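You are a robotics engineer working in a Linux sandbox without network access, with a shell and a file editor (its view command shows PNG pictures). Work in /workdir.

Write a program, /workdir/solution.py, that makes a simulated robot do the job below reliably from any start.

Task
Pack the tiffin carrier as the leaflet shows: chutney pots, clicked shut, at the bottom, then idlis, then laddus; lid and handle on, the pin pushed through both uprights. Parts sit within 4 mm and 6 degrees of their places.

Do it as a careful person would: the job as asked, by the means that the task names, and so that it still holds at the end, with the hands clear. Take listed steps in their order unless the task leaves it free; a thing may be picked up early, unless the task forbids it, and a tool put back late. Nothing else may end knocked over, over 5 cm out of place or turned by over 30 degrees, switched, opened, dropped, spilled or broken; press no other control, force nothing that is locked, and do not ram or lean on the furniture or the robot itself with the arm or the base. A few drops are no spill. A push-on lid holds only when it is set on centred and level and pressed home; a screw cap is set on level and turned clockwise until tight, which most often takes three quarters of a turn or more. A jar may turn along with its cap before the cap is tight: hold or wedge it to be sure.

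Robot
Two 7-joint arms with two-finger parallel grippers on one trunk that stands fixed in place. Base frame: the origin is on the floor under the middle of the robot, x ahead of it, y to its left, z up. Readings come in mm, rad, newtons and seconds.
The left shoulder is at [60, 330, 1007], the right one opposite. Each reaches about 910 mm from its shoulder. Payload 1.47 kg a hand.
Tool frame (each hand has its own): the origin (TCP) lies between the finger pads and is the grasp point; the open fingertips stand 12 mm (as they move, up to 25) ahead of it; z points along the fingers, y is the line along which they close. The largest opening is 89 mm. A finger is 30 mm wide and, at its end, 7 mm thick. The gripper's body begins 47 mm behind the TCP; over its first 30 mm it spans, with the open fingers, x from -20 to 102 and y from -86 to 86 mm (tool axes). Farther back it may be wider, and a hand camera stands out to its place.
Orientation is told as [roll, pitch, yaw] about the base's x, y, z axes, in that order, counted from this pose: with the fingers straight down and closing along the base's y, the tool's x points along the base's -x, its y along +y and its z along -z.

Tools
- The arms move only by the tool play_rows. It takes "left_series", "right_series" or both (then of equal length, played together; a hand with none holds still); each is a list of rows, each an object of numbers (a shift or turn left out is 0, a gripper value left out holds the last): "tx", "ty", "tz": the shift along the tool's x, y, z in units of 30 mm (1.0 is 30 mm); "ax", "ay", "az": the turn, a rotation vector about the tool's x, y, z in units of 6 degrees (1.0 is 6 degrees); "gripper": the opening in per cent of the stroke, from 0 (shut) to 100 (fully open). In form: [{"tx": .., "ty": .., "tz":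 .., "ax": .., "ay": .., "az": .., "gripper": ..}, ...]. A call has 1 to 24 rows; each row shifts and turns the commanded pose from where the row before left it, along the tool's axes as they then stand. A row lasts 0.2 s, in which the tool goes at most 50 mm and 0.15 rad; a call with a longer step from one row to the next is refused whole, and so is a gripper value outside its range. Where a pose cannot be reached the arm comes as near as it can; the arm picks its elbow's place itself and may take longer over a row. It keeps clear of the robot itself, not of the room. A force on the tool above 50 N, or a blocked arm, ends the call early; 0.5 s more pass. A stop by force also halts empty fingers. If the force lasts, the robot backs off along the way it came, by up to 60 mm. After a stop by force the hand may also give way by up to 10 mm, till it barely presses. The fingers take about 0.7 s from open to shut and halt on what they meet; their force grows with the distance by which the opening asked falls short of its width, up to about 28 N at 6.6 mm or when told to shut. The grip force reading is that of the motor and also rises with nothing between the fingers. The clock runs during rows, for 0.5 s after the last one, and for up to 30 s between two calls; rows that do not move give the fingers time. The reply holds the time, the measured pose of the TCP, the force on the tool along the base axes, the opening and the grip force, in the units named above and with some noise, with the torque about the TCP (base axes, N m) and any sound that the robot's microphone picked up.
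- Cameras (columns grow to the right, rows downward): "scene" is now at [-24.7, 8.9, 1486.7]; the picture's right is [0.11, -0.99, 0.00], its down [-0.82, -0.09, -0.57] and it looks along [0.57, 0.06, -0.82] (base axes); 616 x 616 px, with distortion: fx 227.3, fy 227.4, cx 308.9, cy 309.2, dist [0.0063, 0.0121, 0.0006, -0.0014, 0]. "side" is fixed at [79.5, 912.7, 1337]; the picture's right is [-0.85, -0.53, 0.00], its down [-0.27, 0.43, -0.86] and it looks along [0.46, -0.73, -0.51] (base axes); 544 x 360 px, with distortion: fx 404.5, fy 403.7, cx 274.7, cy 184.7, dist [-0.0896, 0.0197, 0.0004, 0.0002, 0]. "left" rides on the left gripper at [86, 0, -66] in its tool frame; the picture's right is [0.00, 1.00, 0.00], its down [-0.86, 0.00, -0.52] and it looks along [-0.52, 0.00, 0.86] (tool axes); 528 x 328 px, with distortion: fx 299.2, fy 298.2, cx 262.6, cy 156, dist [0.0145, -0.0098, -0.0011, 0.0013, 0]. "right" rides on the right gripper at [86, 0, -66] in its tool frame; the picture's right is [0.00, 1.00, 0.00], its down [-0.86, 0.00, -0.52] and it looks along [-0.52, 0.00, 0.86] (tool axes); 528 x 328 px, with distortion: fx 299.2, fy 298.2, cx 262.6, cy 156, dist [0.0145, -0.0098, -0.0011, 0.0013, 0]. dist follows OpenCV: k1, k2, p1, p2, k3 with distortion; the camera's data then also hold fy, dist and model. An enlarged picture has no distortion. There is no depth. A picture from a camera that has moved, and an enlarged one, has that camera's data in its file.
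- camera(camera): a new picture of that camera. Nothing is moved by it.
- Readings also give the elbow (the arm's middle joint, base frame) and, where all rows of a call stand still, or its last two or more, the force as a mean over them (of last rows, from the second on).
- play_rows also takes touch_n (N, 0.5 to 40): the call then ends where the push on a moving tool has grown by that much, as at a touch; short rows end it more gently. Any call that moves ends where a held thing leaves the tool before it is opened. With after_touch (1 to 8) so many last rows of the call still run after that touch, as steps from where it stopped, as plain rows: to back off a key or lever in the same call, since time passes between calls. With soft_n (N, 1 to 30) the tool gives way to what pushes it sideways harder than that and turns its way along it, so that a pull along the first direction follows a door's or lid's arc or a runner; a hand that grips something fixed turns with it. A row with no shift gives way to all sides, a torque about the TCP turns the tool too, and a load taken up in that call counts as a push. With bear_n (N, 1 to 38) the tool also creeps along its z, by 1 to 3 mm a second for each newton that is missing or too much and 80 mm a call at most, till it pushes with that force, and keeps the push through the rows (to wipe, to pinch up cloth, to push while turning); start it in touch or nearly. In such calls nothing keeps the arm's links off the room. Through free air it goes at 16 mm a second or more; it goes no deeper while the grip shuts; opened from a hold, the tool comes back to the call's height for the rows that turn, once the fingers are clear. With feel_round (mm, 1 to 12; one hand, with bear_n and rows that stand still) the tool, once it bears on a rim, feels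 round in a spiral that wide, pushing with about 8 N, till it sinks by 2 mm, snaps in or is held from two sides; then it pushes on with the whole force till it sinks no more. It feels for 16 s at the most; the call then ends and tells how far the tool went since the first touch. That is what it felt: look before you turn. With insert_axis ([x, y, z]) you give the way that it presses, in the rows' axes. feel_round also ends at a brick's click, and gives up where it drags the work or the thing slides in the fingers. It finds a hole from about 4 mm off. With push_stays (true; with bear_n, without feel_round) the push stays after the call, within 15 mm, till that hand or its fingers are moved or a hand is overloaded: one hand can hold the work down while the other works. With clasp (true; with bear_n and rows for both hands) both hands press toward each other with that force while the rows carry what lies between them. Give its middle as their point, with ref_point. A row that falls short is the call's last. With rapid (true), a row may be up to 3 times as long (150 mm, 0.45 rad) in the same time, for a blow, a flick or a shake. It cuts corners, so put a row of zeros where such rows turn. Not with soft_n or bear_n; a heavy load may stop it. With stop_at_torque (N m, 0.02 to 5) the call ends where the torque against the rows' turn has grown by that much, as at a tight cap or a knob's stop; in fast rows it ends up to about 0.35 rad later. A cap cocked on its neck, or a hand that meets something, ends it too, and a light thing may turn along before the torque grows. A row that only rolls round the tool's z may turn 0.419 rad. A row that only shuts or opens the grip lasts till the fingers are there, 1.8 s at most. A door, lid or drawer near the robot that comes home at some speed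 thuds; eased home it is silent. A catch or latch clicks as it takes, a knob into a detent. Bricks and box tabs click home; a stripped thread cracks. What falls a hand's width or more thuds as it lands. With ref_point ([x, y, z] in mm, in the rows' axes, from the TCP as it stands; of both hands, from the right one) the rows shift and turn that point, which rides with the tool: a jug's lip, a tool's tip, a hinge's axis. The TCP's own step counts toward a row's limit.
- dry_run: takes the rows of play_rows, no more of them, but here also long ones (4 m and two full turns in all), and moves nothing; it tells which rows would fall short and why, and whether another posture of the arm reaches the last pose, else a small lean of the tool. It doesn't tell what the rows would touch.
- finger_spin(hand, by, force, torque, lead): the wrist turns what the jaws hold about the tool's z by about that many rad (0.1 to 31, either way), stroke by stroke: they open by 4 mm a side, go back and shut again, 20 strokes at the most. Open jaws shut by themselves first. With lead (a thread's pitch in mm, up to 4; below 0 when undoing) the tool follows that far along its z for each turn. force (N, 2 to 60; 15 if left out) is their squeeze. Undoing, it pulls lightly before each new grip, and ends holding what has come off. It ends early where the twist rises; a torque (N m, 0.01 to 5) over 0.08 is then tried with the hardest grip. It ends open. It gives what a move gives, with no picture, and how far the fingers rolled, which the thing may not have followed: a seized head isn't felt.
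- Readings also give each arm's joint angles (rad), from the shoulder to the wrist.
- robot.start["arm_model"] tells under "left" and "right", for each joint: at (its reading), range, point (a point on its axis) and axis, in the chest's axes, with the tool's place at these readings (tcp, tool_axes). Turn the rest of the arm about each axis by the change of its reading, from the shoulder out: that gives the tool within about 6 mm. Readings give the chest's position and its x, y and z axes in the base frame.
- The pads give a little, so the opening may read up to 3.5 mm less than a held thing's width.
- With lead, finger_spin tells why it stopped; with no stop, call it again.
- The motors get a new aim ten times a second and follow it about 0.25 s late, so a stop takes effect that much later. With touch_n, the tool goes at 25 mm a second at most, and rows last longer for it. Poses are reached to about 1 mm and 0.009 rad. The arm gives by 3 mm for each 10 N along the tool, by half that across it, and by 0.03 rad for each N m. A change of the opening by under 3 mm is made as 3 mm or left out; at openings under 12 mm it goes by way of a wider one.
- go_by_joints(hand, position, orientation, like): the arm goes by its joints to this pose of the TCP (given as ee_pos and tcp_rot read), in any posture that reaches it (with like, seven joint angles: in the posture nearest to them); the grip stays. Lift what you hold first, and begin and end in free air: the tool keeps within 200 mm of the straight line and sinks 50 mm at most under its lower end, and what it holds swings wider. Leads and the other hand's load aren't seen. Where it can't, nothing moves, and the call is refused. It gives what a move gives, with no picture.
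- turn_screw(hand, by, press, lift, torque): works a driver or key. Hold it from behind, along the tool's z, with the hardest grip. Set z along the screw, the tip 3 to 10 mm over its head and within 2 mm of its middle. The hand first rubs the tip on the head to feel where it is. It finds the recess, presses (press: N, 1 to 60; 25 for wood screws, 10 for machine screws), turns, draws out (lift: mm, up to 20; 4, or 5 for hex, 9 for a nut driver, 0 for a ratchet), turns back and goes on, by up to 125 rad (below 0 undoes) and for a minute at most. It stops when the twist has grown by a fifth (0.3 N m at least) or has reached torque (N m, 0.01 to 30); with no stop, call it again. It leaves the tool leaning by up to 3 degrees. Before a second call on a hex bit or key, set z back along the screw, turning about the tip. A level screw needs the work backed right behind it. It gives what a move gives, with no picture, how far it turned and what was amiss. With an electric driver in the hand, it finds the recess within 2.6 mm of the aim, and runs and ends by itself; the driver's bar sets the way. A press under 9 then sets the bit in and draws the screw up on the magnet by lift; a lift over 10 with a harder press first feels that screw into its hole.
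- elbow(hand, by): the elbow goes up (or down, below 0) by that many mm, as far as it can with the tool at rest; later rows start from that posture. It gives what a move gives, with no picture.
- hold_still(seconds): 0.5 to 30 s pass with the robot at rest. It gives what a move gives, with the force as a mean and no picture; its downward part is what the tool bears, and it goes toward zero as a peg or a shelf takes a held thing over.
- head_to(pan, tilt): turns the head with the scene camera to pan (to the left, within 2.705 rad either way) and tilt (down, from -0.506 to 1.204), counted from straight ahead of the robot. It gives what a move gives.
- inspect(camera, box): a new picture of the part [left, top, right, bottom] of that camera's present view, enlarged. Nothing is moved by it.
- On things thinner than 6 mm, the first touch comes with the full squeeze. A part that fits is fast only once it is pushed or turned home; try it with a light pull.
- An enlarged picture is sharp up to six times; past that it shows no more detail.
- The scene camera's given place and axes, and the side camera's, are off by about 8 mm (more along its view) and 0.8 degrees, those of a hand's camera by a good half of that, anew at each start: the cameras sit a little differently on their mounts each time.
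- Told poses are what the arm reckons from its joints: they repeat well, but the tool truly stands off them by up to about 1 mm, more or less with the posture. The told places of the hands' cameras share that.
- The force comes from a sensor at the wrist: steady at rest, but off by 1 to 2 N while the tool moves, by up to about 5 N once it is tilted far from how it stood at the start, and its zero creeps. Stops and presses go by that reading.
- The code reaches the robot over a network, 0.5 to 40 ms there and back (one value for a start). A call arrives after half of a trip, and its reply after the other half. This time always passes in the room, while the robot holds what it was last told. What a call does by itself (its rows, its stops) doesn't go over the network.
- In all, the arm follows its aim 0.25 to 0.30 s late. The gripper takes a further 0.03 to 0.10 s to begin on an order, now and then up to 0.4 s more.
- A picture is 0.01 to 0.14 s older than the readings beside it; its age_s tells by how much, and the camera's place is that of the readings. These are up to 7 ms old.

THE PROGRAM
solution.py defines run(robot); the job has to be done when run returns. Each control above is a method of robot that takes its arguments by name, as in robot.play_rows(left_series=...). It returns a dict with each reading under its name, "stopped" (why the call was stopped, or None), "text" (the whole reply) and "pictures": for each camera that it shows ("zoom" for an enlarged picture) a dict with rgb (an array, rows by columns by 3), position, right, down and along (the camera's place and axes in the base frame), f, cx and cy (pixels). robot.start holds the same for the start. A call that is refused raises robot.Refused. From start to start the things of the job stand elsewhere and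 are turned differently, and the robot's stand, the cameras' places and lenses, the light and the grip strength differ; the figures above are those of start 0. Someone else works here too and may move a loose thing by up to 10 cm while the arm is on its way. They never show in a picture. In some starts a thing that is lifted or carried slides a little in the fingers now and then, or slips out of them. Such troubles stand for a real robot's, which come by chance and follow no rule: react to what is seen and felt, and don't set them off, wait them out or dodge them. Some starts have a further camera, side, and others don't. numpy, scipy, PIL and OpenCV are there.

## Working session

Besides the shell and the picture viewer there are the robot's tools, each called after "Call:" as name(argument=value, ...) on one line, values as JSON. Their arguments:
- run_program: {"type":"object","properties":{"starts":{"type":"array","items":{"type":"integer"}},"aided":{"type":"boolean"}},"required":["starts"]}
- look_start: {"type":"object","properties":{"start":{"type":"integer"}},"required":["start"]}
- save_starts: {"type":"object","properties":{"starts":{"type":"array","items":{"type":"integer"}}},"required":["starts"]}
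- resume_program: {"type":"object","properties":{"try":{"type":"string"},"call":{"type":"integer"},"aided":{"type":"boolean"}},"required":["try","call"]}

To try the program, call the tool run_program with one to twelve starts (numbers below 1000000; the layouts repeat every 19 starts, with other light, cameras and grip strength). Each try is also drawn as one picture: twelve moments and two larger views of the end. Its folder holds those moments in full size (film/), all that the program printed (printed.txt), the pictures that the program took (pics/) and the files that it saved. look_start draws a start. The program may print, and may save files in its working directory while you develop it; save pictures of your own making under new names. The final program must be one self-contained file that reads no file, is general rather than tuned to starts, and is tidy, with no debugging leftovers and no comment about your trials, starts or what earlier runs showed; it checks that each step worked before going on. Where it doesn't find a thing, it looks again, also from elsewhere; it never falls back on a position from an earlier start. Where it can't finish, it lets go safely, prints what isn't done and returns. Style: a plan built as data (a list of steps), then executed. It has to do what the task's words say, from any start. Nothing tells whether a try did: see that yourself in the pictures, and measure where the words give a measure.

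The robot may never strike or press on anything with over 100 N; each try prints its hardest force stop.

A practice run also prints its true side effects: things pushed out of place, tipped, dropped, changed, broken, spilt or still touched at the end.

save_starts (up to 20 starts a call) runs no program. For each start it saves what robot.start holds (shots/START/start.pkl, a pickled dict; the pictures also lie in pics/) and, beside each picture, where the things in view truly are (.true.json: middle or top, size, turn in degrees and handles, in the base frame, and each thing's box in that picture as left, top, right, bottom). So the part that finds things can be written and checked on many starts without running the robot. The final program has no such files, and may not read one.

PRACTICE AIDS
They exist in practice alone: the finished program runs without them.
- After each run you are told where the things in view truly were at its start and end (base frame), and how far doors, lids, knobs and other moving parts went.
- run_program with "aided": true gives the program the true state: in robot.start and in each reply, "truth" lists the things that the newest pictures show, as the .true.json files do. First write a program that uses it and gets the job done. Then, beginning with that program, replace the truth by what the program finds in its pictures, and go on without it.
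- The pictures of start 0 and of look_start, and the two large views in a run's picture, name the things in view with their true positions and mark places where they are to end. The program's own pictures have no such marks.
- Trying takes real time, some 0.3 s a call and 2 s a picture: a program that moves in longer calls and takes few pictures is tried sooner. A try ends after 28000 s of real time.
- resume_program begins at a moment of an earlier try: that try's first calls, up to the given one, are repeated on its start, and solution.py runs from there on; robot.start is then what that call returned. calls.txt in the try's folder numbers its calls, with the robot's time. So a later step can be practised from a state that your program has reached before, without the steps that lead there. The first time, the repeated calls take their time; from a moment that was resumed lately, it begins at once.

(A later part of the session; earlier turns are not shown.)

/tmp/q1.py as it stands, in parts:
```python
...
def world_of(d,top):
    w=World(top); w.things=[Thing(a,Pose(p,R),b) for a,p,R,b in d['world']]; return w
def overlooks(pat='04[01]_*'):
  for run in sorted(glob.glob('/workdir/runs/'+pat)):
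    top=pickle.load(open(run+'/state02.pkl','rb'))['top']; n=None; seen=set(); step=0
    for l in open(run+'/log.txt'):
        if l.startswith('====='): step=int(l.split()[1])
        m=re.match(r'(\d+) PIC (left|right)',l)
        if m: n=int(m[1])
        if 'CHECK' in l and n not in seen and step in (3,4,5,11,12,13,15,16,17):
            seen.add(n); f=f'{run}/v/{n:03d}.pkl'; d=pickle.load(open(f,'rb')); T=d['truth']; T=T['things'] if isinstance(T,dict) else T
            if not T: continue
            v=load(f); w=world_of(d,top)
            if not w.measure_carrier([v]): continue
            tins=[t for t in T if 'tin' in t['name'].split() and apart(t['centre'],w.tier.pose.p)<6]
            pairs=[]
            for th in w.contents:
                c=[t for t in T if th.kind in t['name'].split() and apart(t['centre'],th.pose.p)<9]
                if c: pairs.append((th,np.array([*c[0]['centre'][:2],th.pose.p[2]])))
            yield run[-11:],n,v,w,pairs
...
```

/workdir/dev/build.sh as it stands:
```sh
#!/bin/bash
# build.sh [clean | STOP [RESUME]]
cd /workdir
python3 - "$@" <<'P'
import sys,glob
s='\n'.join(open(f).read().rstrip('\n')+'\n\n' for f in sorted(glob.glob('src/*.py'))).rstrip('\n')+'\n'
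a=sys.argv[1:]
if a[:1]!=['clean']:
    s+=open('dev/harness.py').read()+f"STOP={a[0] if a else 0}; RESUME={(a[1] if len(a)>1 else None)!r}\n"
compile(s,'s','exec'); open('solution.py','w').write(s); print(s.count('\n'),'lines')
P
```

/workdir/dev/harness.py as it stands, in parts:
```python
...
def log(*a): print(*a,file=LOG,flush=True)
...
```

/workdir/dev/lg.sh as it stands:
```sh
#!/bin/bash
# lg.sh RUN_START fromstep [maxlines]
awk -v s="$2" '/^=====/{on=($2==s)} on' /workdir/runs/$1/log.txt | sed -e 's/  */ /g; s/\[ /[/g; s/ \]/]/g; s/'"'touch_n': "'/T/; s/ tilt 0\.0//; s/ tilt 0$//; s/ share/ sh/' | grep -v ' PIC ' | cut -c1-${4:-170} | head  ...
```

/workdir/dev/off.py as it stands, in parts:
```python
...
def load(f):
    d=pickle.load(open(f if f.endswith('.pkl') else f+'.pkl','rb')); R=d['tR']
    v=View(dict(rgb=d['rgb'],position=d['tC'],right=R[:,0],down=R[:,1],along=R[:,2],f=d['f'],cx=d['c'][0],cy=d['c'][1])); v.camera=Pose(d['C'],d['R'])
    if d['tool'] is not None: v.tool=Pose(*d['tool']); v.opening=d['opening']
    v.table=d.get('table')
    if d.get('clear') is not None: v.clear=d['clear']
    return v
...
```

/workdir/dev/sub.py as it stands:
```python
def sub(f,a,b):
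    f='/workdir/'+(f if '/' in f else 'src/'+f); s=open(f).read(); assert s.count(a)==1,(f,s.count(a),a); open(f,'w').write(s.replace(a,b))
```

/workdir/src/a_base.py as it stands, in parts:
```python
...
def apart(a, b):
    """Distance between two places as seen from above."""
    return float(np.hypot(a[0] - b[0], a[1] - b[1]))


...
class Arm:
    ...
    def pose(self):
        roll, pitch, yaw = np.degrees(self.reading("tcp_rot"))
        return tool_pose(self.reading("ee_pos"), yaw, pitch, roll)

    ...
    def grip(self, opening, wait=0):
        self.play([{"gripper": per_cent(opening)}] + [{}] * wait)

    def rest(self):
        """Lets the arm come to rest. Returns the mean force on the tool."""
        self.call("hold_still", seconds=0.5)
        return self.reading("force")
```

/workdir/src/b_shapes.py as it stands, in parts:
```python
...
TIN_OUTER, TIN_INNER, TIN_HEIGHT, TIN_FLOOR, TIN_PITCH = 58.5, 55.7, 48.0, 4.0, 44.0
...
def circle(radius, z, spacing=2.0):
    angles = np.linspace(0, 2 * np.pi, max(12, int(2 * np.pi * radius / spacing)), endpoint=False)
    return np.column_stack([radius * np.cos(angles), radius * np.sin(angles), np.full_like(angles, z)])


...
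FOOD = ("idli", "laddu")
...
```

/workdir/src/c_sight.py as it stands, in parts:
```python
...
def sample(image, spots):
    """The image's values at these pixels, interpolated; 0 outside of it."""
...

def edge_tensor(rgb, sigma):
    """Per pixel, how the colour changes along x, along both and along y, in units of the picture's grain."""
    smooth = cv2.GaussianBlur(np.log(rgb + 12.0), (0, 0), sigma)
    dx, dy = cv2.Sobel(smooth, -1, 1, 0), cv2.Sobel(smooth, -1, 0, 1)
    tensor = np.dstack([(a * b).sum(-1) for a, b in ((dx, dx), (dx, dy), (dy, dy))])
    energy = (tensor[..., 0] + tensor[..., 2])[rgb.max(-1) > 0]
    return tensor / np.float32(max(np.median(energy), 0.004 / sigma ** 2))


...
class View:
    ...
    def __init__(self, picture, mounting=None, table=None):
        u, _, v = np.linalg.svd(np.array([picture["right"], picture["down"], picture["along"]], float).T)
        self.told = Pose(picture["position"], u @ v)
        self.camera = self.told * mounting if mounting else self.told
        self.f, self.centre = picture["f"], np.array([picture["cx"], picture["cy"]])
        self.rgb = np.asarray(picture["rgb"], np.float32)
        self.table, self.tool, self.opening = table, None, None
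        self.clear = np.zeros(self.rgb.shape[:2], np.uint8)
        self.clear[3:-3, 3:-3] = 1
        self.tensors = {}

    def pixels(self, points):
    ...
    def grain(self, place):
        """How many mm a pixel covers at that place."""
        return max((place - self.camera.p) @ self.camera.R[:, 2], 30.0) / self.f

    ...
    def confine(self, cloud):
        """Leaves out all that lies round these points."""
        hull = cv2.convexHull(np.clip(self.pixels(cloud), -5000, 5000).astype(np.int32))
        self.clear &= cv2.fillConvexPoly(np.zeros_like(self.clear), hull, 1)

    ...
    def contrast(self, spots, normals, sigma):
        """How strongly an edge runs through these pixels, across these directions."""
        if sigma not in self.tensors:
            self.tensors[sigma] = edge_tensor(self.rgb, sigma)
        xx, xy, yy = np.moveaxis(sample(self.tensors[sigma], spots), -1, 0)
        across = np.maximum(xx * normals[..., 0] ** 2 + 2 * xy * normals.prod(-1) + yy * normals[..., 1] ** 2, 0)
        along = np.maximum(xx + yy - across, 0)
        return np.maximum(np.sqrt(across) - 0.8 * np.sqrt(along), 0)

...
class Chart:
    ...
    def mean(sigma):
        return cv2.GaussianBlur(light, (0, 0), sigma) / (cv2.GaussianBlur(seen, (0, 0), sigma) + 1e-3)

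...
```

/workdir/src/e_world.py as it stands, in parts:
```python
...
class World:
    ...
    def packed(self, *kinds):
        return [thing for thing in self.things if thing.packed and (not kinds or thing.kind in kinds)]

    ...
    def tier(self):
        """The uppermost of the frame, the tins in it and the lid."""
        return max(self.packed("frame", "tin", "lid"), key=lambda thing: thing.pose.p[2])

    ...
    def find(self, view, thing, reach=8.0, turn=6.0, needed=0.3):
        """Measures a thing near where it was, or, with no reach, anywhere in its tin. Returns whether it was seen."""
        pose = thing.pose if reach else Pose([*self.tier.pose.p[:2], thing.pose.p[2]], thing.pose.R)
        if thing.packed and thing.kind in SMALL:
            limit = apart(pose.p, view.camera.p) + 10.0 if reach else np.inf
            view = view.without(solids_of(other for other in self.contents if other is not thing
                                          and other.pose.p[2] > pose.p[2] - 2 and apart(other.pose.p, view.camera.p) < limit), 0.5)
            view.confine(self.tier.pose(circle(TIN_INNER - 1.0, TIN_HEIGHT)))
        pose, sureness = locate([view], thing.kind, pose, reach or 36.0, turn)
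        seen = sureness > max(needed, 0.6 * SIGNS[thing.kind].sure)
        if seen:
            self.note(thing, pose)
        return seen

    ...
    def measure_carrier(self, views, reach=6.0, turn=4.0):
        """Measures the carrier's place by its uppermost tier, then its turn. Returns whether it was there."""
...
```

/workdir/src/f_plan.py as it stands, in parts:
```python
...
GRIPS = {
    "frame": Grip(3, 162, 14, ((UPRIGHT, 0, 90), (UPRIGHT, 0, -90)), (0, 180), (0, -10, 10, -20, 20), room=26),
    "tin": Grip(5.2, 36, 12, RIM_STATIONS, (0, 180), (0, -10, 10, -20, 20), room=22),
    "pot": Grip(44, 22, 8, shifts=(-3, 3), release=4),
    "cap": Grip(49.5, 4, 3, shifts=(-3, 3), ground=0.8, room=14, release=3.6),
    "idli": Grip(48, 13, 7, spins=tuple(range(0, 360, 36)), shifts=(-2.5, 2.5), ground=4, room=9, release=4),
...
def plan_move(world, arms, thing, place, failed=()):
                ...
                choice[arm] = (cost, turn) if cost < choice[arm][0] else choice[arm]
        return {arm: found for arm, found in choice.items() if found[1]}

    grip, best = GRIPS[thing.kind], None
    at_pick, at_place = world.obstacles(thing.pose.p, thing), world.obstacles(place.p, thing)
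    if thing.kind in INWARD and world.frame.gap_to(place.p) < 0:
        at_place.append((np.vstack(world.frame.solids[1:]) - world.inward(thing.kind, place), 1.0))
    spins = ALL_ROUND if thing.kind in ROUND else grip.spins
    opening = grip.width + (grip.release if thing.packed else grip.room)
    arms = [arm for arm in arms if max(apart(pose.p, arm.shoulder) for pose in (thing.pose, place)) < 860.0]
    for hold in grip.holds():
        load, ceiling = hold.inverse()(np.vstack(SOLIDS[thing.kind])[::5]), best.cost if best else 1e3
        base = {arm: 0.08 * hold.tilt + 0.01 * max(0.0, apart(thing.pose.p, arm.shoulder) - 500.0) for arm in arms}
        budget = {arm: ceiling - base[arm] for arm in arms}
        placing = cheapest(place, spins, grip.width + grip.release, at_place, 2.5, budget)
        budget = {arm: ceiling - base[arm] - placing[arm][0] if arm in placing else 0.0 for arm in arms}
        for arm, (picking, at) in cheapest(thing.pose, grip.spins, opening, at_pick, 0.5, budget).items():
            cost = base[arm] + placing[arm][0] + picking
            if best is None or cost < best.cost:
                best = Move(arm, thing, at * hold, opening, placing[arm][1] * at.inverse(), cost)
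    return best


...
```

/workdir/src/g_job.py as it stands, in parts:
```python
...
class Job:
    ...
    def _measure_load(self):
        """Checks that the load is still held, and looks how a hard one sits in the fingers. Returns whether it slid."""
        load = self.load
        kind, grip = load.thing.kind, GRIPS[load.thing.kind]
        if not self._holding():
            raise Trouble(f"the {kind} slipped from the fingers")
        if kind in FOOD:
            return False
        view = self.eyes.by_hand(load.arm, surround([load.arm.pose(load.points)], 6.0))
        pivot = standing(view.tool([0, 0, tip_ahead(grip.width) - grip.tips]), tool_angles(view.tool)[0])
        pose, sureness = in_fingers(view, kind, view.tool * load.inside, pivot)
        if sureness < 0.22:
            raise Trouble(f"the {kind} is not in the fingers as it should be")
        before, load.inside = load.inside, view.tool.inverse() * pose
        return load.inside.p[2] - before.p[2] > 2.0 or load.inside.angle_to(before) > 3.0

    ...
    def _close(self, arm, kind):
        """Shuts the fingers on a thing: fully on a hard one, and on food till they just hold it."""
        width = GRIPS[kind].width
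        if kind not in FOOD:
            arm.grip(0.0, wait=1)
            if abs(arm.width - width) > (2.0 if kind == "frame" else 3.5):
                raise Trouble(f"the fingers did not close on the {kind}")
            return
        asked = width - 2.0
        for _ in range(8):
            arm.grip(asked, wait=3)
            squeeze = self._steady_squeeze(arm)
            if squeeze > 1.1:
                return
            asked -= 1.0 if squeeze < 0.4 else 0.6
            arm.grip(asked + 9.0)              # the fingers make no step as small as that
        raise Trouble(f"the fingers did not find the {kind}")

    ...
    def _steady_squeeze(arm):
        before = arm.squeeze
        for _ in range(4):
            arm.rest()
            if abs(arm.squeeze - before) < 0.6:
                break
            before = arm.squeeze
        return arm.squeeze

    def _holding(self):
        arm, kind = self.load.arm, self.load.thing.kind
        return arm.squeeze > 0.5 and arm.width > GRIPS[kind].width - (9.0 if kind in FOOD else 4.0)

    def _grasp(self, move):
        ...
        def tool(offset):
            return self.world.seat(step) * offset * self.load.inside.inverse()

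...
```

```bash
cd /workdir; python3 - <<'P'
exec(open('dev/sub.py').read())
sub('c_sight.py','''def edge_tensor(rgb, sigma):
    """Per pixel, how the colour changes along x, along both and along y, in units of the picture's grain."""
    smooth = cv2.GaussianBlur(np.log(rgb + 12.0), (0, 0), sigma)
''','''def edge_tensor(rgb, sigma, by_hue):
    """Per pixel, how the colour changes along x, along both and along y, in units of the picture's grain."""
    smooth = cv2.GaussianBlur(np.log(rgb + 12.0), (0, 0), sigma)
    if by_hue:
        smooth = 3.0 * smooth - 2.7 * smooth.mean(-1, keepdims=True)
''')
sub('c_sight.py','''        self.tensors = {}
''','''        self.tensors, self.by_hue = {}, False  # by hue, shading counts for little
''')
sub('c_sight.py','''        if sigma not in self.tensors:
            self.tensors[sigma] = edge_tensor(self.rgb, sigma)
        xx, xy, yy = np.moveaxis(sample(self.tensors[sigma], spots), -1, 0)''','''        if (key := (sigma, self.by_hue)) not in self.tensors:
            self.tensors[key] = edge_tensor(self.rgb, *key)
        xx, xy, yy = np.moveaxis(sample(self.tensors[key], spots), -1, 0)''')
sub('e_world.py','''            view.confine(self.tier.pose(circle(TIN_INNER - 1.0, TIN_HEIGHT)))
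''','''            view.confine(self.tier.pose(circle(TIN_INNER - 1.0, TIN_HEIGHT)))
            view.by_hue = True
''')
P
cat > /tmp/q4.py <<'P'
exec(open("/tmp/q1.py").read().split("if __na"+"me__")[0])
E=collections.defaultdict(list); _e=edge_tensor
for run in sorted(glob.glob('/workdir/runs/04[01]_*')):
    top=pickle.load(open(run+'/state02.pkl','rb'))['top']; step=0; done=set()
    for l in open(run+'/log.txt'):
        if l.startswith('====='): step=int(l.split()[1])
        m=re.match(r'(\d+) PIC (left|right)',l)
        if m: n=int(m[1])
        m=re.match(r'    fit (pot|cap) \[(.*?)\]',l)
        if m and step in (6,7,8) and float(m[2].split()[2])>744:
            f=f'{run}/v/{n:03d}.pkl'; d=pickle.load(open(f,'rb')); T=d['truth']; T=T['things'] if isinstance(T,dict) else T
            v=load(f); w=world_of(d,top); p=np.array(m[2].split(),float); near=v.tool.p[2]<900
            if not T or not w.packed(m[1]): continue
            if not near: w.measure_carrier([v])
            th=min(w.packed(m[1]),key=lambda t:apart(t.pose.p,p)); c=[t for t in T if 'pot' in t['name'] and apart(t['centre'],p)<5]
            if not c: continue
            r=[]
            for hue in (0,1):
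                edge_tensor=lambda a,b,c:_e(a,b,hue); v.tensors={}; old=th.pose; ok=w.find(v,th,*((3.0,0) if near else ())); r+=[*(th.pose.p[:2]-c[0]['centre'][:2]),ok]; th.pose=old
            E[m[1],near].append(r)
for k,e in E.items():
    e=np.array(e,float); print(k,len(e),[(np.percentile(np.hypot(*e[:,i:i+2].T),[50,90,100]).round(1),int(e[:,i+2].sum())) for i in (0,3)],'diff',np.percentile(np.hypot(*(e[:,:2]-e[:,3:5]).T),[50,90,100]).round(1))
P
python3 /tmp/q4.py; dev/lg.sh 041_start52 14 60 150 | grep -v "PIC aim\|hold \[" | sed -n '5,42p'
```

```text
('pot', np.True_) 36 [(array([0.5, 1. , 2.2]), 36), (array([0.5, 1. , 2.2]), 36)] diff [0.1 0.2 0.7]
('pot', np.False_) 37 [(array([0.6, 1. , 2.1]), 36), (array([0.5, 1.1, 2.1]), 36)] diff [0.2 0.4 0.7]
('cap', np.False_) 72 [(array([0.8, 1.4, 2.2]), 72), (array([0.8, 1.6, 2.3]), 72)] diff [0.3 1.1 1.6]
 fit rim [532. 93.9 788.] yaw -89.4 d [-0. -0.4 0.] sup 0.65 sh 1.00 ERR tin [0. -0.1 0.] 1
 fit upright [532.1 93.8 740.] yaw -90.2 d [-0.5 -0.3 0.] sup 0.51 sh 1.00 ERR frame [0.1 -0.2 0.] -0
397 play l 1 t 587.3 [581.6 67.4 1007.1] [-117.8 0.1 -0.3] F [-0.2 0.5 0.2] w 60.0 0.0 E215,285,1257 
398 go_b l 0 {'hand': 'left', 'position': [581.6, 67.4, 1007.1], 'orientation': [-0.005, 0.002, -2.056], 'like': [0.841095182162667, 0.420606424421237
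399 play l 18 t 593.8 [592.7 636.2 957.6] [-42.7 0.1 0.] F [-0.5 0.2 -0.1] w 26.9 0.0 E266,360,1218 
400 play l 5 t 595.4 [592.3 636.3 843.3] [-42.7 0.2 0.1] F [-0.7 0.1 -0.4] w 26.9 0.1 E291,356,1193 
 fit rim [555.5 597. 740.] yaw -14.5 d [0.1 -0.1 0.] sup 0.86 sh 0.89 ERR tin [0.5 1. 0.] 2
 fit tin [555.6 596.9 740.] yaw -14.1 d [0.1 -0.1 0.] sup 0.66 sh 0.91 ERR tin [0.6 0.9 0.] 2
403 play l 10 {T4.0} t 599.8 [593.8 638.2 789.] [-42.2 -0.2 -0.2] F [-0.3 0.2 0.4] w 26.9 0.1 E306,362,1171 
 short 0.4
404 play l 2 t 601.1 [593.8 638.2 788.9] [-42.2 -0.2 -0.2] F [-0.1 0.6 0.1] w 5.6 27.4 E306,362,1171 
405 play l 5 t 602.7 [593.5 638.4 843.4] [-42.2 -0.2 -0.1] F [-0.5 0.4 -1.] w 5.6 26.9 E291,359,1193 
406 play l 6 t 604.4 [593.4 639.2 982.1] [-42.1 -0.2 -0.2] F [-0.1 0. -1.3] w 5.6 27.4 E263,367,1220 
407 play l 17 t 607.1 [585.5 275.6 981.6] [-90.3 0. -0.1] F [0.1 0.7 0.] w 0.0 22.6 E163,288,1282 ['heard: thud', 'stopped in row 11 the held thing le
!!! TROUBLE the left hand was stopped on its way: stopped in row 11 (left hand): the held thing left the tool; the commanded pose is now the measured 
===== 14 put tin 3 in the frame try 1 call 407 t 607.1 cpu 49
408 play l 1 t 608.2 [586. 275.3 1005.9] [-90.3 0. -0.1] F [0. 0.3 -0.1] w 0.0 22.5 E161,290,1284 
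409 go_b l 0 {'hand': 'left', 'position': [586.0, 275.3, 1005.9], 'orientation': [-0.001, 0.0, -1.576], 'like': [-0.05696555732731497, 0.1804998962971
410 play l 11 t 613.1 [380.2 341.2 1199.1] [-119.9 -0.3 0.2] F [-0.7 0.4 0.1] w 0.0 22.7 E-13,323,1296 
 fit rim [531. 94.3 788.] yaw -89.9 d [1.4 0.4 0.] sup 0.74 sh 0.33 ERR tin [-1. 0.3 0.] 0
 fit upright [532.3 94.4 740.] yaw -89.8 d [1.2 0.2 0.] sup 0.54 sh 0.44 ERR frame [0.3 0.4 0.] 0
 plan tin [542.2 376.6 740.] ('left', array([101.8, 0. , 0.]), array([62.1, 0. , 0.]), np.float64(1.1)) 0.1 s
414 play l 24 t 622.4 [572.4 81.3 992.9] [70.8 -0.1 0.] F [-0.5 0.1 0.1] w 60.0 0.1 E194,278,1267 
415 play l 2 t 623.3 [582.4 67.6 983.] [62.2 0. 0.] F [-0.5 0.3 0.8] w 60.0 0.0 E208,272,1258 
 fit rim [532.3 93.7 788.] yaw -89.4 d [-0.2 -0.1 0.] sup 0.70 sh 1.00 ERR tin [0.3 -0.3 0.] 1
 fit upright [532.8 94.4 740.] yaw -90.0 d [-0.8 0.6 0.] sup 0.65 sh 0.95 ERR frame [0.8 0.4 0.] -0
418 play l 11 t 627.1 [597.2 388.5 957.3] [101.8 0. -0.2] F [-0.1 0.2 0.3] w 27.2 0.0 E179,340,1278 
419 play l 5 t 628.7 [597.8 387.7 842.8] [101.7 0. -0.2] F [-0.4 0.4 -0.2] w 27.2 0.1 E216,342,1260 
 fit rim [544. 377. 740.] yaw -50.1 d [0.2 -0.1 0.] sup 0.82 sh 0.90 ERR tin [0. -0. 0.] -1
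 fit tin [544. 377. 740.] yaw -49.3 d [-0. 0.1 0.] sup 0.74 sh 0.92 ERR tin [-0. 0. 0.] -0
422 play l 10 {T4.0} t 633.0 [598.6 388.9 788.] [102.5 -0.1 0.2] F [-0.5 0.3 0.2] w 27.2 0.1 E242,345,1241 
 short -0.6
423 play l 2 t 634.4 [598.6 389. 788.1] [102.4 -0.1 0.1] F [-0.5 0.7 0.2] w 5.6 27.3 E242,345,1241 
424 play l 5 t 635.9 [598.9 389.7 842.9] [102.5 -0.1 0.] F [-0.5 0.6 -0.9] w 5.6 26.5 E218,344,1258 
425 play l 6 t 637.5 [599.2 390.1 968.3] [102.5 -0.1 0.2] F [0.2 0.7 0.2] w 0.0 21.0 E180,341,1279 ['heard: thud', 'stopped in row 6 the held thing le
!!! TROUBLE the left hand was stopped on its way: stopped in row 6 (left hand): the held thing left the tool; the commanded pose is now the measured o
===== 14 put tin 3 in the frame try 2 call 425 t 637.5 cpu 54
426 play l 11 t 640.2 [378.8 339.8 1200.] [119.9 -0.2 -0.1] F [-0.3 0.1 -0.2] w 0.0 21.6 E-14,325,1294 
```

```bash
cd /workdir; python3 - <<'P'
exec(open('dev/sub.py').read())
sub('e_world.py','view.by_hue = True','view.by_hue = thing.kind != "cap"')
import glob,re
for f in sorted(glob.glob('runs/0[234]*/log.txt')):
    L=open(f).read().split('\n'); step=''; grab=None
    for i,l in enumerate(L):
        if l.startswith('====='): step=' '.join(l.split()[2:5])
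        m=re.match(r'(\d+) play (\w) (\d+) .*?t (\S+) \[(.*?)\].* w (\S+) (\S+)',l)
        if m:
            if m[3]=='2' and float(m[7])>15 or m[3]=='4' and 1<float(m[7])<5 and float(m[6])>30: grab=(float(m[4]),[float(x) for x in m[5].split()])
            if 'held thing le' in l and grab:
                p=[float(x) for x in m[5].split()]; print(f[5:16],step,'dt %.1f'%(float(m[4])-grab[0]),'dz %.0f'%(p[2]-grab[1][2]),'dxy %.0f'%((p[0]-grab[1][0])**2+(p[1]-grab[1][1])**2)**.5,'w',m[6],m[7],'thud' in l)
        if 'TROUBLE' in l and ('slipped' in l or 'slid' in l or 'not in the fingers' in l): print(f[5:16],step,'   ',l[12:60])
P
```

```text
027_start21 pack pot 3 dt 10.3 dz 73 dxy 0 w 0.0 19.8 True
033_start19 pack idli 2 dt 30.9 dz 2 dxy 75 w 44.4 0.0 False
033_start19 pack idli 3 dt 34.4 dz -1 dxy 73 w 44.4 0.5 False
033_start30 pack idli 1 dt 37.4 dz -17 dxy 512 w 44.3 0.4 False
034_start19 pack idli 3 dt 0.0 dz 0 dxy 0 w 44.9 1.1 False
034_start19 put tin 3     the tin is not in the fingers as it should be
035_start38 pack idli 2 dt 31.0 dz 2 dxy 74 w 44.5 0.1 False
035_start38 pack idli 2 dt 4.7 dz -1 dxy 0 w 51.9 0.1 False
035_start38 pack idli 2 dt 0.0 dz 0 dxy 0 w 42.9 1.3 False
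035_start38 pack idli 3 dt 35.9 dz -0 dxy 72 w 44.5 0.1 False
035_start39 pack idli 2 dt 0.0 dz 0 dxy 0 w 44.8 1.8 False
035_start40 put tin 2     the tin is not in the fingers as it should be
035_start40 pack idli 3 dt 0.0 dz 0 dxy 0 w 44.4 1.3 False
035_start40 pack idli 3 dt 41.0 dz -2 dxy 214 w 45.8 0.1 False
035_start41 pack idli 1 dt 0.0 dz 0 dxy 0 w 44.7 1.4 False
035_start41 pack idli 2 dt 29.7 dz 1 dxy 74 w 44.7 0.1 False
035_start41 pack idli 3 dt 0.0 dz 0 dxy 0 w 44.7 1.6 False
035_start42 pack idli 2 dt 49.4 dz 1 dxy 21 w 44.6 0.6 False
035_start42 pack idli 2 dt 0.0 dz 0 dxy 0 w 44.6 2.0 False
035_start42 pack idli 3 dt 25.5 dz -190 dxy 368 w 46.8 0.0 False
035_start42 pack laddu 1 dt 4.0 dz 0 dxy 0 w 35.3 0.8 False
035_start42 pack laddu 2 dt 0.0 dz 0 dxy 0 w 35.6 2.2 False
035_start42 pack laddu 3 dt 0.0 dz 0 dxy 0 w 36.0 1.6 False
035_start43 click on cap dt 21.3 dz 44 dxy 218 w 0.0 0.2 False
035_start44 click on cap dt 1.4 dz 55 dxy 1 w 9.9 3.6 False
035_start44 click on cap     the cap slipped from the fingers
035_start44 pack idli 2 dt 0.0 dz 0 dxy 0 w 44.9 2.2 False
035_start44 pack idli 3 dt 32.6 dz 0 dxy 77 w 44.9 0.6 False
035_start44 put the handle dt 1.3 dz 54 dxy 1 w 0.0 19.9 False
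035_start45 put tin 1     the tin is not in the fingers as it should be
035_start45 put tin 1     the tin is not in the fingers as it should be
038_start40 pack idli 1 dt 17.9 dz 100 dxy 134 w 43.8 0.0 False
038_start41 pack pot 2     the pot slid in the fingers
038_start41 pack pot 2     the pot slid in the fingers
038_start41 pack pot 2     the pot slid in the fingers
038_start41 pack pot 2     the pot slid in the fingers
038_start41 pack pot 2     the pot slid in the fingers
038_start41 pack pot 2     the pot slid in the fingers
038_start41 pack pot 3     the pot slid in the fingers
038_start41 pack pot 3     the pot slid in the fingers
038_start41 pack pot 3     the pot slid in the fingers
038_start41 pack pot 3     the pot slid in the fingers
038_start41 pack pot 3     the pot slid in the fingers
038_start41 pack pot 3     the pot slid in the fingers
038_start41 pack pot 3     the pot slid in the fingers
040_start41 pack idli 1     the idli slipped from the fingers
040_start41 pack idli 1 dt 101.7 dz -16 dxy 489 w 44.1 0.1 False
040_start41 pack laddu 1 dt 0.0 dz 0 dxy 0 w 35.7 1.3 False
040_start41 pack laddu 3     the laddu slipped from the fingers
040_start47 pack pot 1 dt 3.2 dz 192 dxy 1 w 0.0 20.6 True
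040_start47 pack pot 3     the pot slid in the fingers
040_start47 pack pot 3     the pot slid in the fingers
040_start47 click on cap     the cap slid in the fingers
040_start48 pack idli 1 dt 51.0 dz -17 dxy 541 w 46.0 0.0 False
040_start48 pack idli 2 dt 93.7 dz -15 dxy 613 w 44.5 0.1 False
040_start48 pack laddu 3 dt 0.0 dz 0 dxy 0 w 35.2 2.6 False
040_start50 put the handle dt 1.4 dz 54 dxy 1 w 0.0 23.0 False
040_start51 pack pot 3 dt 1.7 dz 56 dxy 0 w 8.1 3.5 False
040_start51 pack pot 3     the pot slipped from the fingers
041_start41 pack laddu 1 dt 0.0 dz 0 dxy 0 w 35.7 1.6 False
041_start41 pack laddu 2 dt 0.0 dz 0 dxy 0 w 35.7 1.1 False
041_start46 pack laddu 2 dt 0.0 dz 0 dxy 0 w 35.5 1.3 False
041_start46 pack laddu 3 dt 0.0 dz 0 dxy 0 w 35.2 3.1 False
041_start48 pack laddu 1 dt 0.0 dz 0 dxy 0 w 35.2 1.5 False
041_start48 pack laddu 3 dt 34.2 dz -147 dxy 403 w 37.2 0.1 False
041_start52 put tin 3 dt 6.0 dz 193 dxy 363 w 0.0 22.6 True
041_start52 put tin 3 dt 3.1 dz 180 dxy 1 w 0.0 21.0 True
041_start52 pack laddu 2 dt 0.0 dz 0 dxy 0 w 35.2 2.0 False
041_start52 pack laddu 3 dt 32.9 dz -145 dxy 291 w 35.5 0.9 False
041_start53 pack laddu 3 dt 3.8 dz 0 dxy 0 w 33.2 21.6 False
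```

```bash
cd /workdir; dev/lg.sh 041_start53 17 60 170 | grep -v "PIC aim" | sed -n '3,26p'; python3 - <<'P'
import glob,re,collections
# highest squeeze readings in food steps
for f in sorted(glob.glob('runs/04*/log.txt')):
    step='';mx=collections.defaultdict(float)
    for l in open(f):
        if l.startswith('====='): step=int(l.split()[1])
        m=re.match(r'(\d+) play (\w) (\d+) .* w (\S+) (\S+)',l)
        if m and step in (11,12,13,15,16,17) and 28<float(m[4])<50: mx[step]=max(mx[step],float(m[5]))
    print(f[5:16],dict(mx))
P
```

```text
486 play r 8 t 763.1 [489.7 -234.3 960.3] [165.2 -8. -0.1] F [1.3 0.9 0.3] w 48.5 0.0 E114,-320,1299 
487 play r 10 t 765.7 [499.1 -301.2 832.4] [156.4 -8.1 0.] F [1.2 -0.1 0.5] w 48.5 0.1 E166,-329,1285 
488 hold [0.7, 0.5, -0.1] 0.1 [1.2, 0.4, 0.2] 0.0 
 fit <lambda> [501.9 -303.1 744.5] yaw 84.3 d [-0.1 0.1 0.] sup 1.00 sh 1.00 ERR laddu [-0.1 0.9 0.5] -1
490 play r 10 {T4.0} t 770.2 [500.7 -302.4 778.3] [156.4 -8.1 0.] F [1. 0.5 0.2] w 48.5 0.1 E198,-329,1270 
 short -0.7
491 play r 4 t 771.8 [500.7 -302.4 778.3] [156.4 -8.1 0.] F [1. 0.5 -0.1] w 36.5 0.0 E198,-329,1270 
492 hold [0.7, 0.4, -0.2] 0.1 [1.2, 0.6, 0.1] 0.1 
493 play r 1 t 773.8 [500.7 -302.4 778.4] [156.4 -8. 0.] F [1.5 0.5 0.3] w 44.5 0.0 E198,-329,1270 
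494 play r 4 t 775.4 [500.7 -302.4 778.4] [156.4 -8.1 0.] F [1.3 0.7 0.1] w 36.0 1.3 E198,-329,1270 
495 hold [0.7, 0.4, -0.3] 0.1 [1.1, 0.7, 0.1] 0.9 
496 play r 1 t 777.4 [500.7 -302.4 778.3] [156.4 -8. 0.] F [1.1 0.5 0.2] w 43.5 0.0 E198,-329,1270 
497 play r 4 t 779.2 [500.8 -302.4 778.7] [156.4 -8. 0.] F [1.1 0.7 0.6] w 33.2 21.6 E198,-329,1270 ['stopped in row 4 the held thing left the tool; the commanded ']
498 hold [0.7, 0.4, -0.2] 0.0 [1.1, 0.6, 0.8] 21.0 
499 hold [0.7, 0.5, -0.4] 0.1 [1.3, 0.3, 0.5] 20.6 
500 play r 5 t 782.8 [501. -302.3 833.6] [156.4 -8.1 0.] F [1.3 0.6 -0.5] w 32.8 21.4 E167,-328,1285 
501 play r 6 t 784.6 [500.6 -302.2 967.7] [156.4 -8. 0.] F [1.5 0.6 -0.5] w 32.8 20.5 E113,-328,1300 
502 play r 17 t 788.6 [538.5 -42.8 967.3] [-118.8 -8.2 0.] F [1.2 1. -0.6] w 32.8 20.1 E214,-265,1252 
503 hold [0.7, 0.2, -0.6] 0.1 [1.2, 0.4, -0.5] 21.3 
 fit rim [550.5 -21.4 832.5] yaw -89.8 d [-0. -0.4 0.] sup 0.70 sh 0.78 ERR tin [-0.5 0.6 0.5] 0
 fit upright [550.2 -21.5 740.5] yaw -89.2 d [-0.2 -0.8 0.] sup 0.53 sh 0.31 ERR frame [-0.8 0.5 0.5] -0
505 play r 4 t 791.2 [538.6 -43.8 925.6] [-119. -8.2 0.1] F [1.1 0.7 -0.3] w 32.8 20.6 E220,-265,1249 
506 hold [0.7, 0.3, -0.5] 0.0 [1.1, 0.4, -0.5] 20.2 
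 fit rim [550.5 -21.8 832.5] yaw -89.8 d [0.1 -0.4 0.] sup 0.72 sh 0.67 ERR tin [-0.5 0.2 0.5] 0
040_start41 {11: 1.6, 12: 1.7, 13: 2.1, 15: 1.8, 16: 3.4, 17: 2.0}
040_start46 {}
040_start47 {11: 2.2, 12: 2.3, 13: 2.3, 15: 1.8, 16: 2.5, 17: 1.9}
040_start48 {11: 3.5, 12: 2.1, 13: 1.3, 15: 2.3, 16: 2.4, 17: 2.6}
040_start50 {11: 2.0, 12: 2.0, 13: 1.2, 15: 2.1, 16: 1.7, 17: 2.0}
040_start51 {11: 1.4, 12: 1.4, 13: 2.0, 15: 2.6, 16: 1.8, 17: 3.5}
041_start41 {11: 1.7, 12: 2.3, 13: 2.2, 15: 1.9, 16: 1.4, 17: 2.1}
041_start46 {11: 2.1, 12: 1.4, 13: 2.1, 15: 2.3, 16: 1.7, 17: 3.1}
041_start48 {11: 2.2, 12: 2.0, 13: 2.1, 15: 2.4, 16: 1.5, 17: 2.9}
041_start52 {11: 1.7, 12: 1.5, 13: 1.9, 15: 1.5, 16: 2.8, 17: 1.5}
041_start53 {11: 2.2, 12: 1.4, 13: 2.1, 15: 1.7, 16: 2.3, 17: 21.6}
041_start54 {11: 2.1, 12: 1.6, 13: 1.6, 15: 1.9, 16: 2.0, 17: 1.6}
```

```bash
cd /workdir; cat > /tmp/f1.py <<'P'
import glob,re,pickle,sys
import numpy as np
for run in sorted(glob.glob('runs/'+sys.argv[1])):
    K={c['n']:c for c in pickle.load(open(run+'/kin.pkl','rb'))['calls']}; step=0; out=[]; cur=None; h=None; free=0
    for l in open(run+'/log.txt'):
        if l.startswith('====='): step=int(l.split()[1]); cur=None
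        if step not in (11,12,13,15,16,17): continue
        m=re.match(r'(\d+) play (\w) (\d+) .* w (\S+) (\S+)',l)
        if m:
            r=K[int(m[1])]['rows']
            if len(r)==4 and 'gripper' in r[0] and not r[1]:
                if cur is None: cur=[]; out.append(cur)
                h=m[2]; cur.append([r[0]['gripper']*.889,float(m[4]),float(m[5]),None,None])
            elif len(r)>4 and cur: 
                if 'touch' not in l: cur[-1][4]=min(cur[-1][4] or 99,float(m[5])) if float(m[4])<cur[-1][1]+2 else cur[-1][4]
        m=re.match(r'\d+ hold \[.*?\] (\S+) \[.*?\] (\S+)',l)
        if m and cur and cur[-1][4] is None: cur[-1][3]=float(m[1 if h=='l' else 2])
    print(run[-2:],' | '.join(' '.join('%.1f%+.1f:%.1f'%(a,w-a,g if g is not None else f) for a,w,f,g,_ in c[-2:])+' m%s'%c[-1][4] for c in out))
P
python3 /tmp/f1.py '04[01]*'
```

```text
41 46.0+0.1:0.1 45.0+0.2:1.4 m0.2 | 44.0+0.1:0.4 43.4+0.7:1.3 m0.9 | 46.0-0.5:0.1 45.0+0.2:1.5 m1.0 | 46.0+0.7:1.7 m1.4 | 35.4+0.6:0.8 34.8+0.9:1.4 m1.0 | 35.4+0.6:0.3 34.4+0.7:2.9 m2.4 | 36.0+0.5:0.1 35.0+1.0:1.4 m0.9 | 36.0+0.0:0.3 35.0+0.7:2.0 m1.4
46 
47 45.0+0.2:0.8 44.4+0.5:1.9 m1.0 | 45.0+0.2:1.0 44.4+0.5:1.8 m1.5 | 45.0+0.2:0.9 44.4+0.5:1.9 m1.2 | 36.0+0.0:0.5 35.4+0.1:1.3 m1.4 | 35.0+0.5:0.9 34.4+1.1:1.7 m1.6 | 36.0+0.0:0.4 35.4+0.1:1.9 m1.2
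48 45.0+0.2:0.3 44.0+2.0:2.9 m2.0 | 44.4+0.1:0.9 43.8+0.7:1.9 m1.3 | 46.0-0.4:0.1 45.0+0.2:1.3 m1.0 | 36.0+0.0:0.9 35.4+0.2:1.9 m1.2 | 35.4+0.2:1.1 34.8+0.8:1.7 m1.4 | 35.0+1.0:0.6 34.4+0.8:2.1 m1.7
50 45.0+0.2:1.0 44.4+0.4:1.4 m1.4 | 45.0+0.2:0.9 44.4+0.4:2.0 m1.5 | 46.0+0.1:0.1 45.0+0.2:1.4 m0.8 | 36.0+0.0:0.9 35.4+0.2:1.7 m1.6 | 36.0+0.4:0.1 35.0+1.0:1.3 m1.1 | 35.0+1.0:0.8 34.4+1.2:1.7 m1.3
51 46.0+0.0:0.1 45.0+0.6:1.2 m0.9 | 46.0+0.0:0.1 45.0+0.2:1.3 m0.6 | 45.0+0.2:0.9 44.4+0.5:1.7 m1.2 | 35.4+0.2:1.1 34.8+0.8:2.0 m1.6 | 36.0+0.0:0.6 35.4+0.2:1.8 m1.2 | 35.4+0.6:0.1 34.4+0.8:3.1 m2.6
41 45.0+0.2:0.8 44.4+0.3:1.7 m1.4 | 45.0+0.2:0.9 44.4+0.3:1.4 m1.5 | 45.0+0.2:0.9 44.4+0.3:1.5 m1.4 | 35.4+0.6:0.6 34.8+0.9:1.3 m1.0 | 36.0+0.5:0.1 35.0+0.7:1.7 m1.1 | 36.0+0.0:0.3 35.0+0.7:1.7 m1.2
46 45.0+0.2:0.9 44.4+0.4:1.5 m1.5 | 46.0+0.0:0.0 45.0+0.2:1.2 m0.7 | 45.0+0.2:1.0 44.4+0.4:1.6 m1.4 | 36.0+0.0:0.5 35.4+0.1:1.4 m1.9 | 36.0+0.5:0.1 35.0+0.5:1.5 m1.2 | 35.0+0.5:1.1 34.4+0.8:2.8 m2.1
48 45.0+0.2:0.7 44.4+0.8:1.3 m1.4 | 45.0+0.2:0.9 44.4+0.8:1.8 m1.4 | 45.0+0.2:1.0 44.4+0.5:1.8 m1.1 | 35.0+0.6:1.1 34.4+0.8:1.7 m1.9 | 36.0+0.0:0.1 35.0+0.6:1.6 m0.7 | 35.4+0.6:0.5 34.8+2.4:2.1 m2.2
52 45.0+0.2:1.1 44.4+0.5:1.6 m1.0 | 46.0+0.1:0.0 45.0+0.2:1.3 m0.8 | 45.0+0.2:1.1 44.4+0.5:2.1 m1.2 | 36.0+0.0:0.1 35.0+0.5:1.3 m0.8 | 35.0+1.0:0.9 34.4+0.8:1.6 m1.9 | 35.0+0.5:1.1 34.4+1.1:2.1 m0.9
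53 45.0+0.2:0.9 44.4+0.8:1.9 m1.0 | 46.0+0.0:0.0 45.0+0.2:1.5 m0.7 | 45.0+0.2:0.5 44.4+0.4:1.9 m1.3 | 36.0+0.5:0.3 35.0+0.5:1.5 m1.4 | 35.0+1.0:0.8 34.4+1.1:2.1 m1.9 | 35.0+1.0:0.9 34.4-1.2:20.6 m20.1
54 45.0+0.2:1.1 44.4+0.8:1.6 m1.5 | 46.0+0.0:0.0 45.0+0.2:1.6 m0.7 | 46.0+0.0:0.2 45.0+0.2:1.4 m0.7 | 36.0+0.0:0.4 35.4+0.2:1.6 m0.7 | 36.0+0.0:0.1 35.0+0.6:1.2 m0.9 | 36.0+0.0:0.2 35.0+0.6:1.2 m1.2
```

```bash
cd /workdir; python3 - <<'P'
exec(open('dev/sub.py').read())
sub('g_job.py','''            squeeze = self._steady_squeeze(arm)
            if squeeze > 1.1:
                return
            asked -= 1.0 if squeeze < 0.4 else 0.6
''','''            squeeze = self._steady_squeeze(arm)
            if squeeze > (0.6 if arm.width - asked > 0.8 else 1.05):       # jaws that fall short by a millimetre press hard
                return
            asked -= np.clip(1.0 - squeeze / 1.6, 0.35, 1.0)
''')
sub('g_job.py','''        before = arm.squeeze
        for _ in range(4):
            arm.rest()
            if abs(arm.squeeze - before) < 0.6:
                break
            before = arm.squeeze
        return arm.squeeze
''','''        """The grip force, once two readings agree."""
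        readings = []
        while len(readings) < 2 or (abs(readings[-1] - readings[-2]) > 0.6 and len(readings) < 5):
            arm.rest()
            readings.append(arm.squeeze)
        return np.mean(readings[-2:])
''')
sub('g_job.py','''        return arm.squeeze > 0.5 and arm.width > GRIPS[kind].width - (9.0 if kind in FOOD else 4.0)
''','''        if kind in FOOD:
            return arm.squeeze > 0.6 or self._steady_squeeze(arm) > 0.3
        return arm.squeeze > 0.5 and arm.width > GRIPS[kind].width - 4.0
''')
sub('f_plan.py','''    opening = grip.width + (grip.release if thing.packed else grip.room)
''','''    opening, give = (grip.width + grip.release, 2.5) if thing.packed else (grip.width + grip.room, 0.5)
''')
sub('f_plan.py','at_pick, 0.5, budget)','at_pick, give, budget)')
P
dev/build.sh 0; ls runs/041_start53 | head -40 | tr '\n' ' '; grep -c go_b runs/041*/log.txt; grep -h "fit \(shaft\|pin\|plate\)\|touch_n.: 2.5.*stopped" runs/041_start54/log.txt | tail -12 | cut -c1-170
```

```text
2327 lines
calls.txt film film.png kin.pkl log.txt pics printed.txt solution.py state01.pkl state02.pkl state03.pkl state04.pkl state05.pkl state06.pkl state07.pkl state08.pkl state09.pkl state10.pkl state11.pkl state12.pkl state13.pkl state14.pkl state15.pkl state16.pkl state17.pkl state18.pkl state19.pkl state20.pkl state21.pkl v runs/041_start41/log.txt:2
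runs/041_start46/log.txt:2
runs/041_start48/log.txt:3
runs/041_start52/log.txt:3
runs/041_start53/log.txt:2
runs/041_start54/log.txt:3
355 play r 12 {'touch_n': 2.5} t 553.1 [552.3 118.4 825. ] [179.3   4.   -0.2] F [ 0.4 -0.4  0.2] w 44.9 1.7 E271,-198,1170 ['stopped in row 12 ']
    fit pin [ 443.  -314.9  756.2] yaw 77.5 tilt 0.0 d [0.8 0.3 0. ] sup 0.84 share 0.63 ERR pin [ 0.2 -0.2  8.2] -88 tilt 90
    fit plate [526.2 118.5 894.2] yaw 88.6 tilt 0.0 d [-0.1  0.   0. ] sup 0.64 share 0.95 ERR handle [ 1.2 -0.5  0.2] 1 tilt 0
    fit plate [526.2 118.5 894.2] yaw 88.6 tilt 0.0 d [-0.1 -0.   0. ] sup 0.64 share 0.95 ERR handle [ 1.2 -0.5  0.2] 1 tilt 0
    fit shaft [ 519.7 -117.9  906.1] yaw 88.8 tilt 0.9 d [-0. -0.  3.] sup 0.52 share 0.76 ERR pin [-0.8 -0.4 10. ] 79 tilt 90
    fit shaft [ 519.7 -117.8  904.6] yaw 88.8 tilt 0.8 d [-0.  -0.   1.4] sup 0.60 share 0.76 ERR pin [-0.8 -0.3 10.5] 79 tilt 90
    fit plate [524.5 118.6 894.2] yaw 88.7 tilt 0.0 d [-0.3 -0.3  0. ] sup 0.63 share 0.91 ERR handle [-0.5 -0.4  0.2] 1 tilt 0
    fit pin [ 520.4 -117.9  903.1] yaw 88.6 tilt 0.4 d [-0.1 -0.  -0. ] sup 0.93 share 0.37 ERR pin [ 0.2 -0.5  8.2] 79 tilt 90
603 play r 23 {'touch_n': 2.5} t 963.0 [521.5  31.4 914.3] [-91.2  -0.1  -0.1] F [ 1.   0.  -0.4] w 15.6 28.1 E206,-239,1250 ['stopped in row 23 ']
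    fit plate [526.  118.6 894.2] yaw 88.4 tilt 0.0 d [0.  0.2 0. ] sup 0.51 share 0.84 ERR handle [2.  0.6 0.2] 0 tilt 0
    fit plate [524.1 118.3 894.2] yaw 88.3 tilt 0.0 d [-0.2 -0.2  0. ] sup 0.64 share 0.81 ERR handle [0.1 0.3 0.2] 0 tilt 0
    fit pin [522.   35.5 902.7] yaw 88.6 tilt 0.0 d [0.3 0.8 0. ] sup 0.64 share 0.69 ERR pin [-0.2  1.   9.7] -89 tilt 90
```

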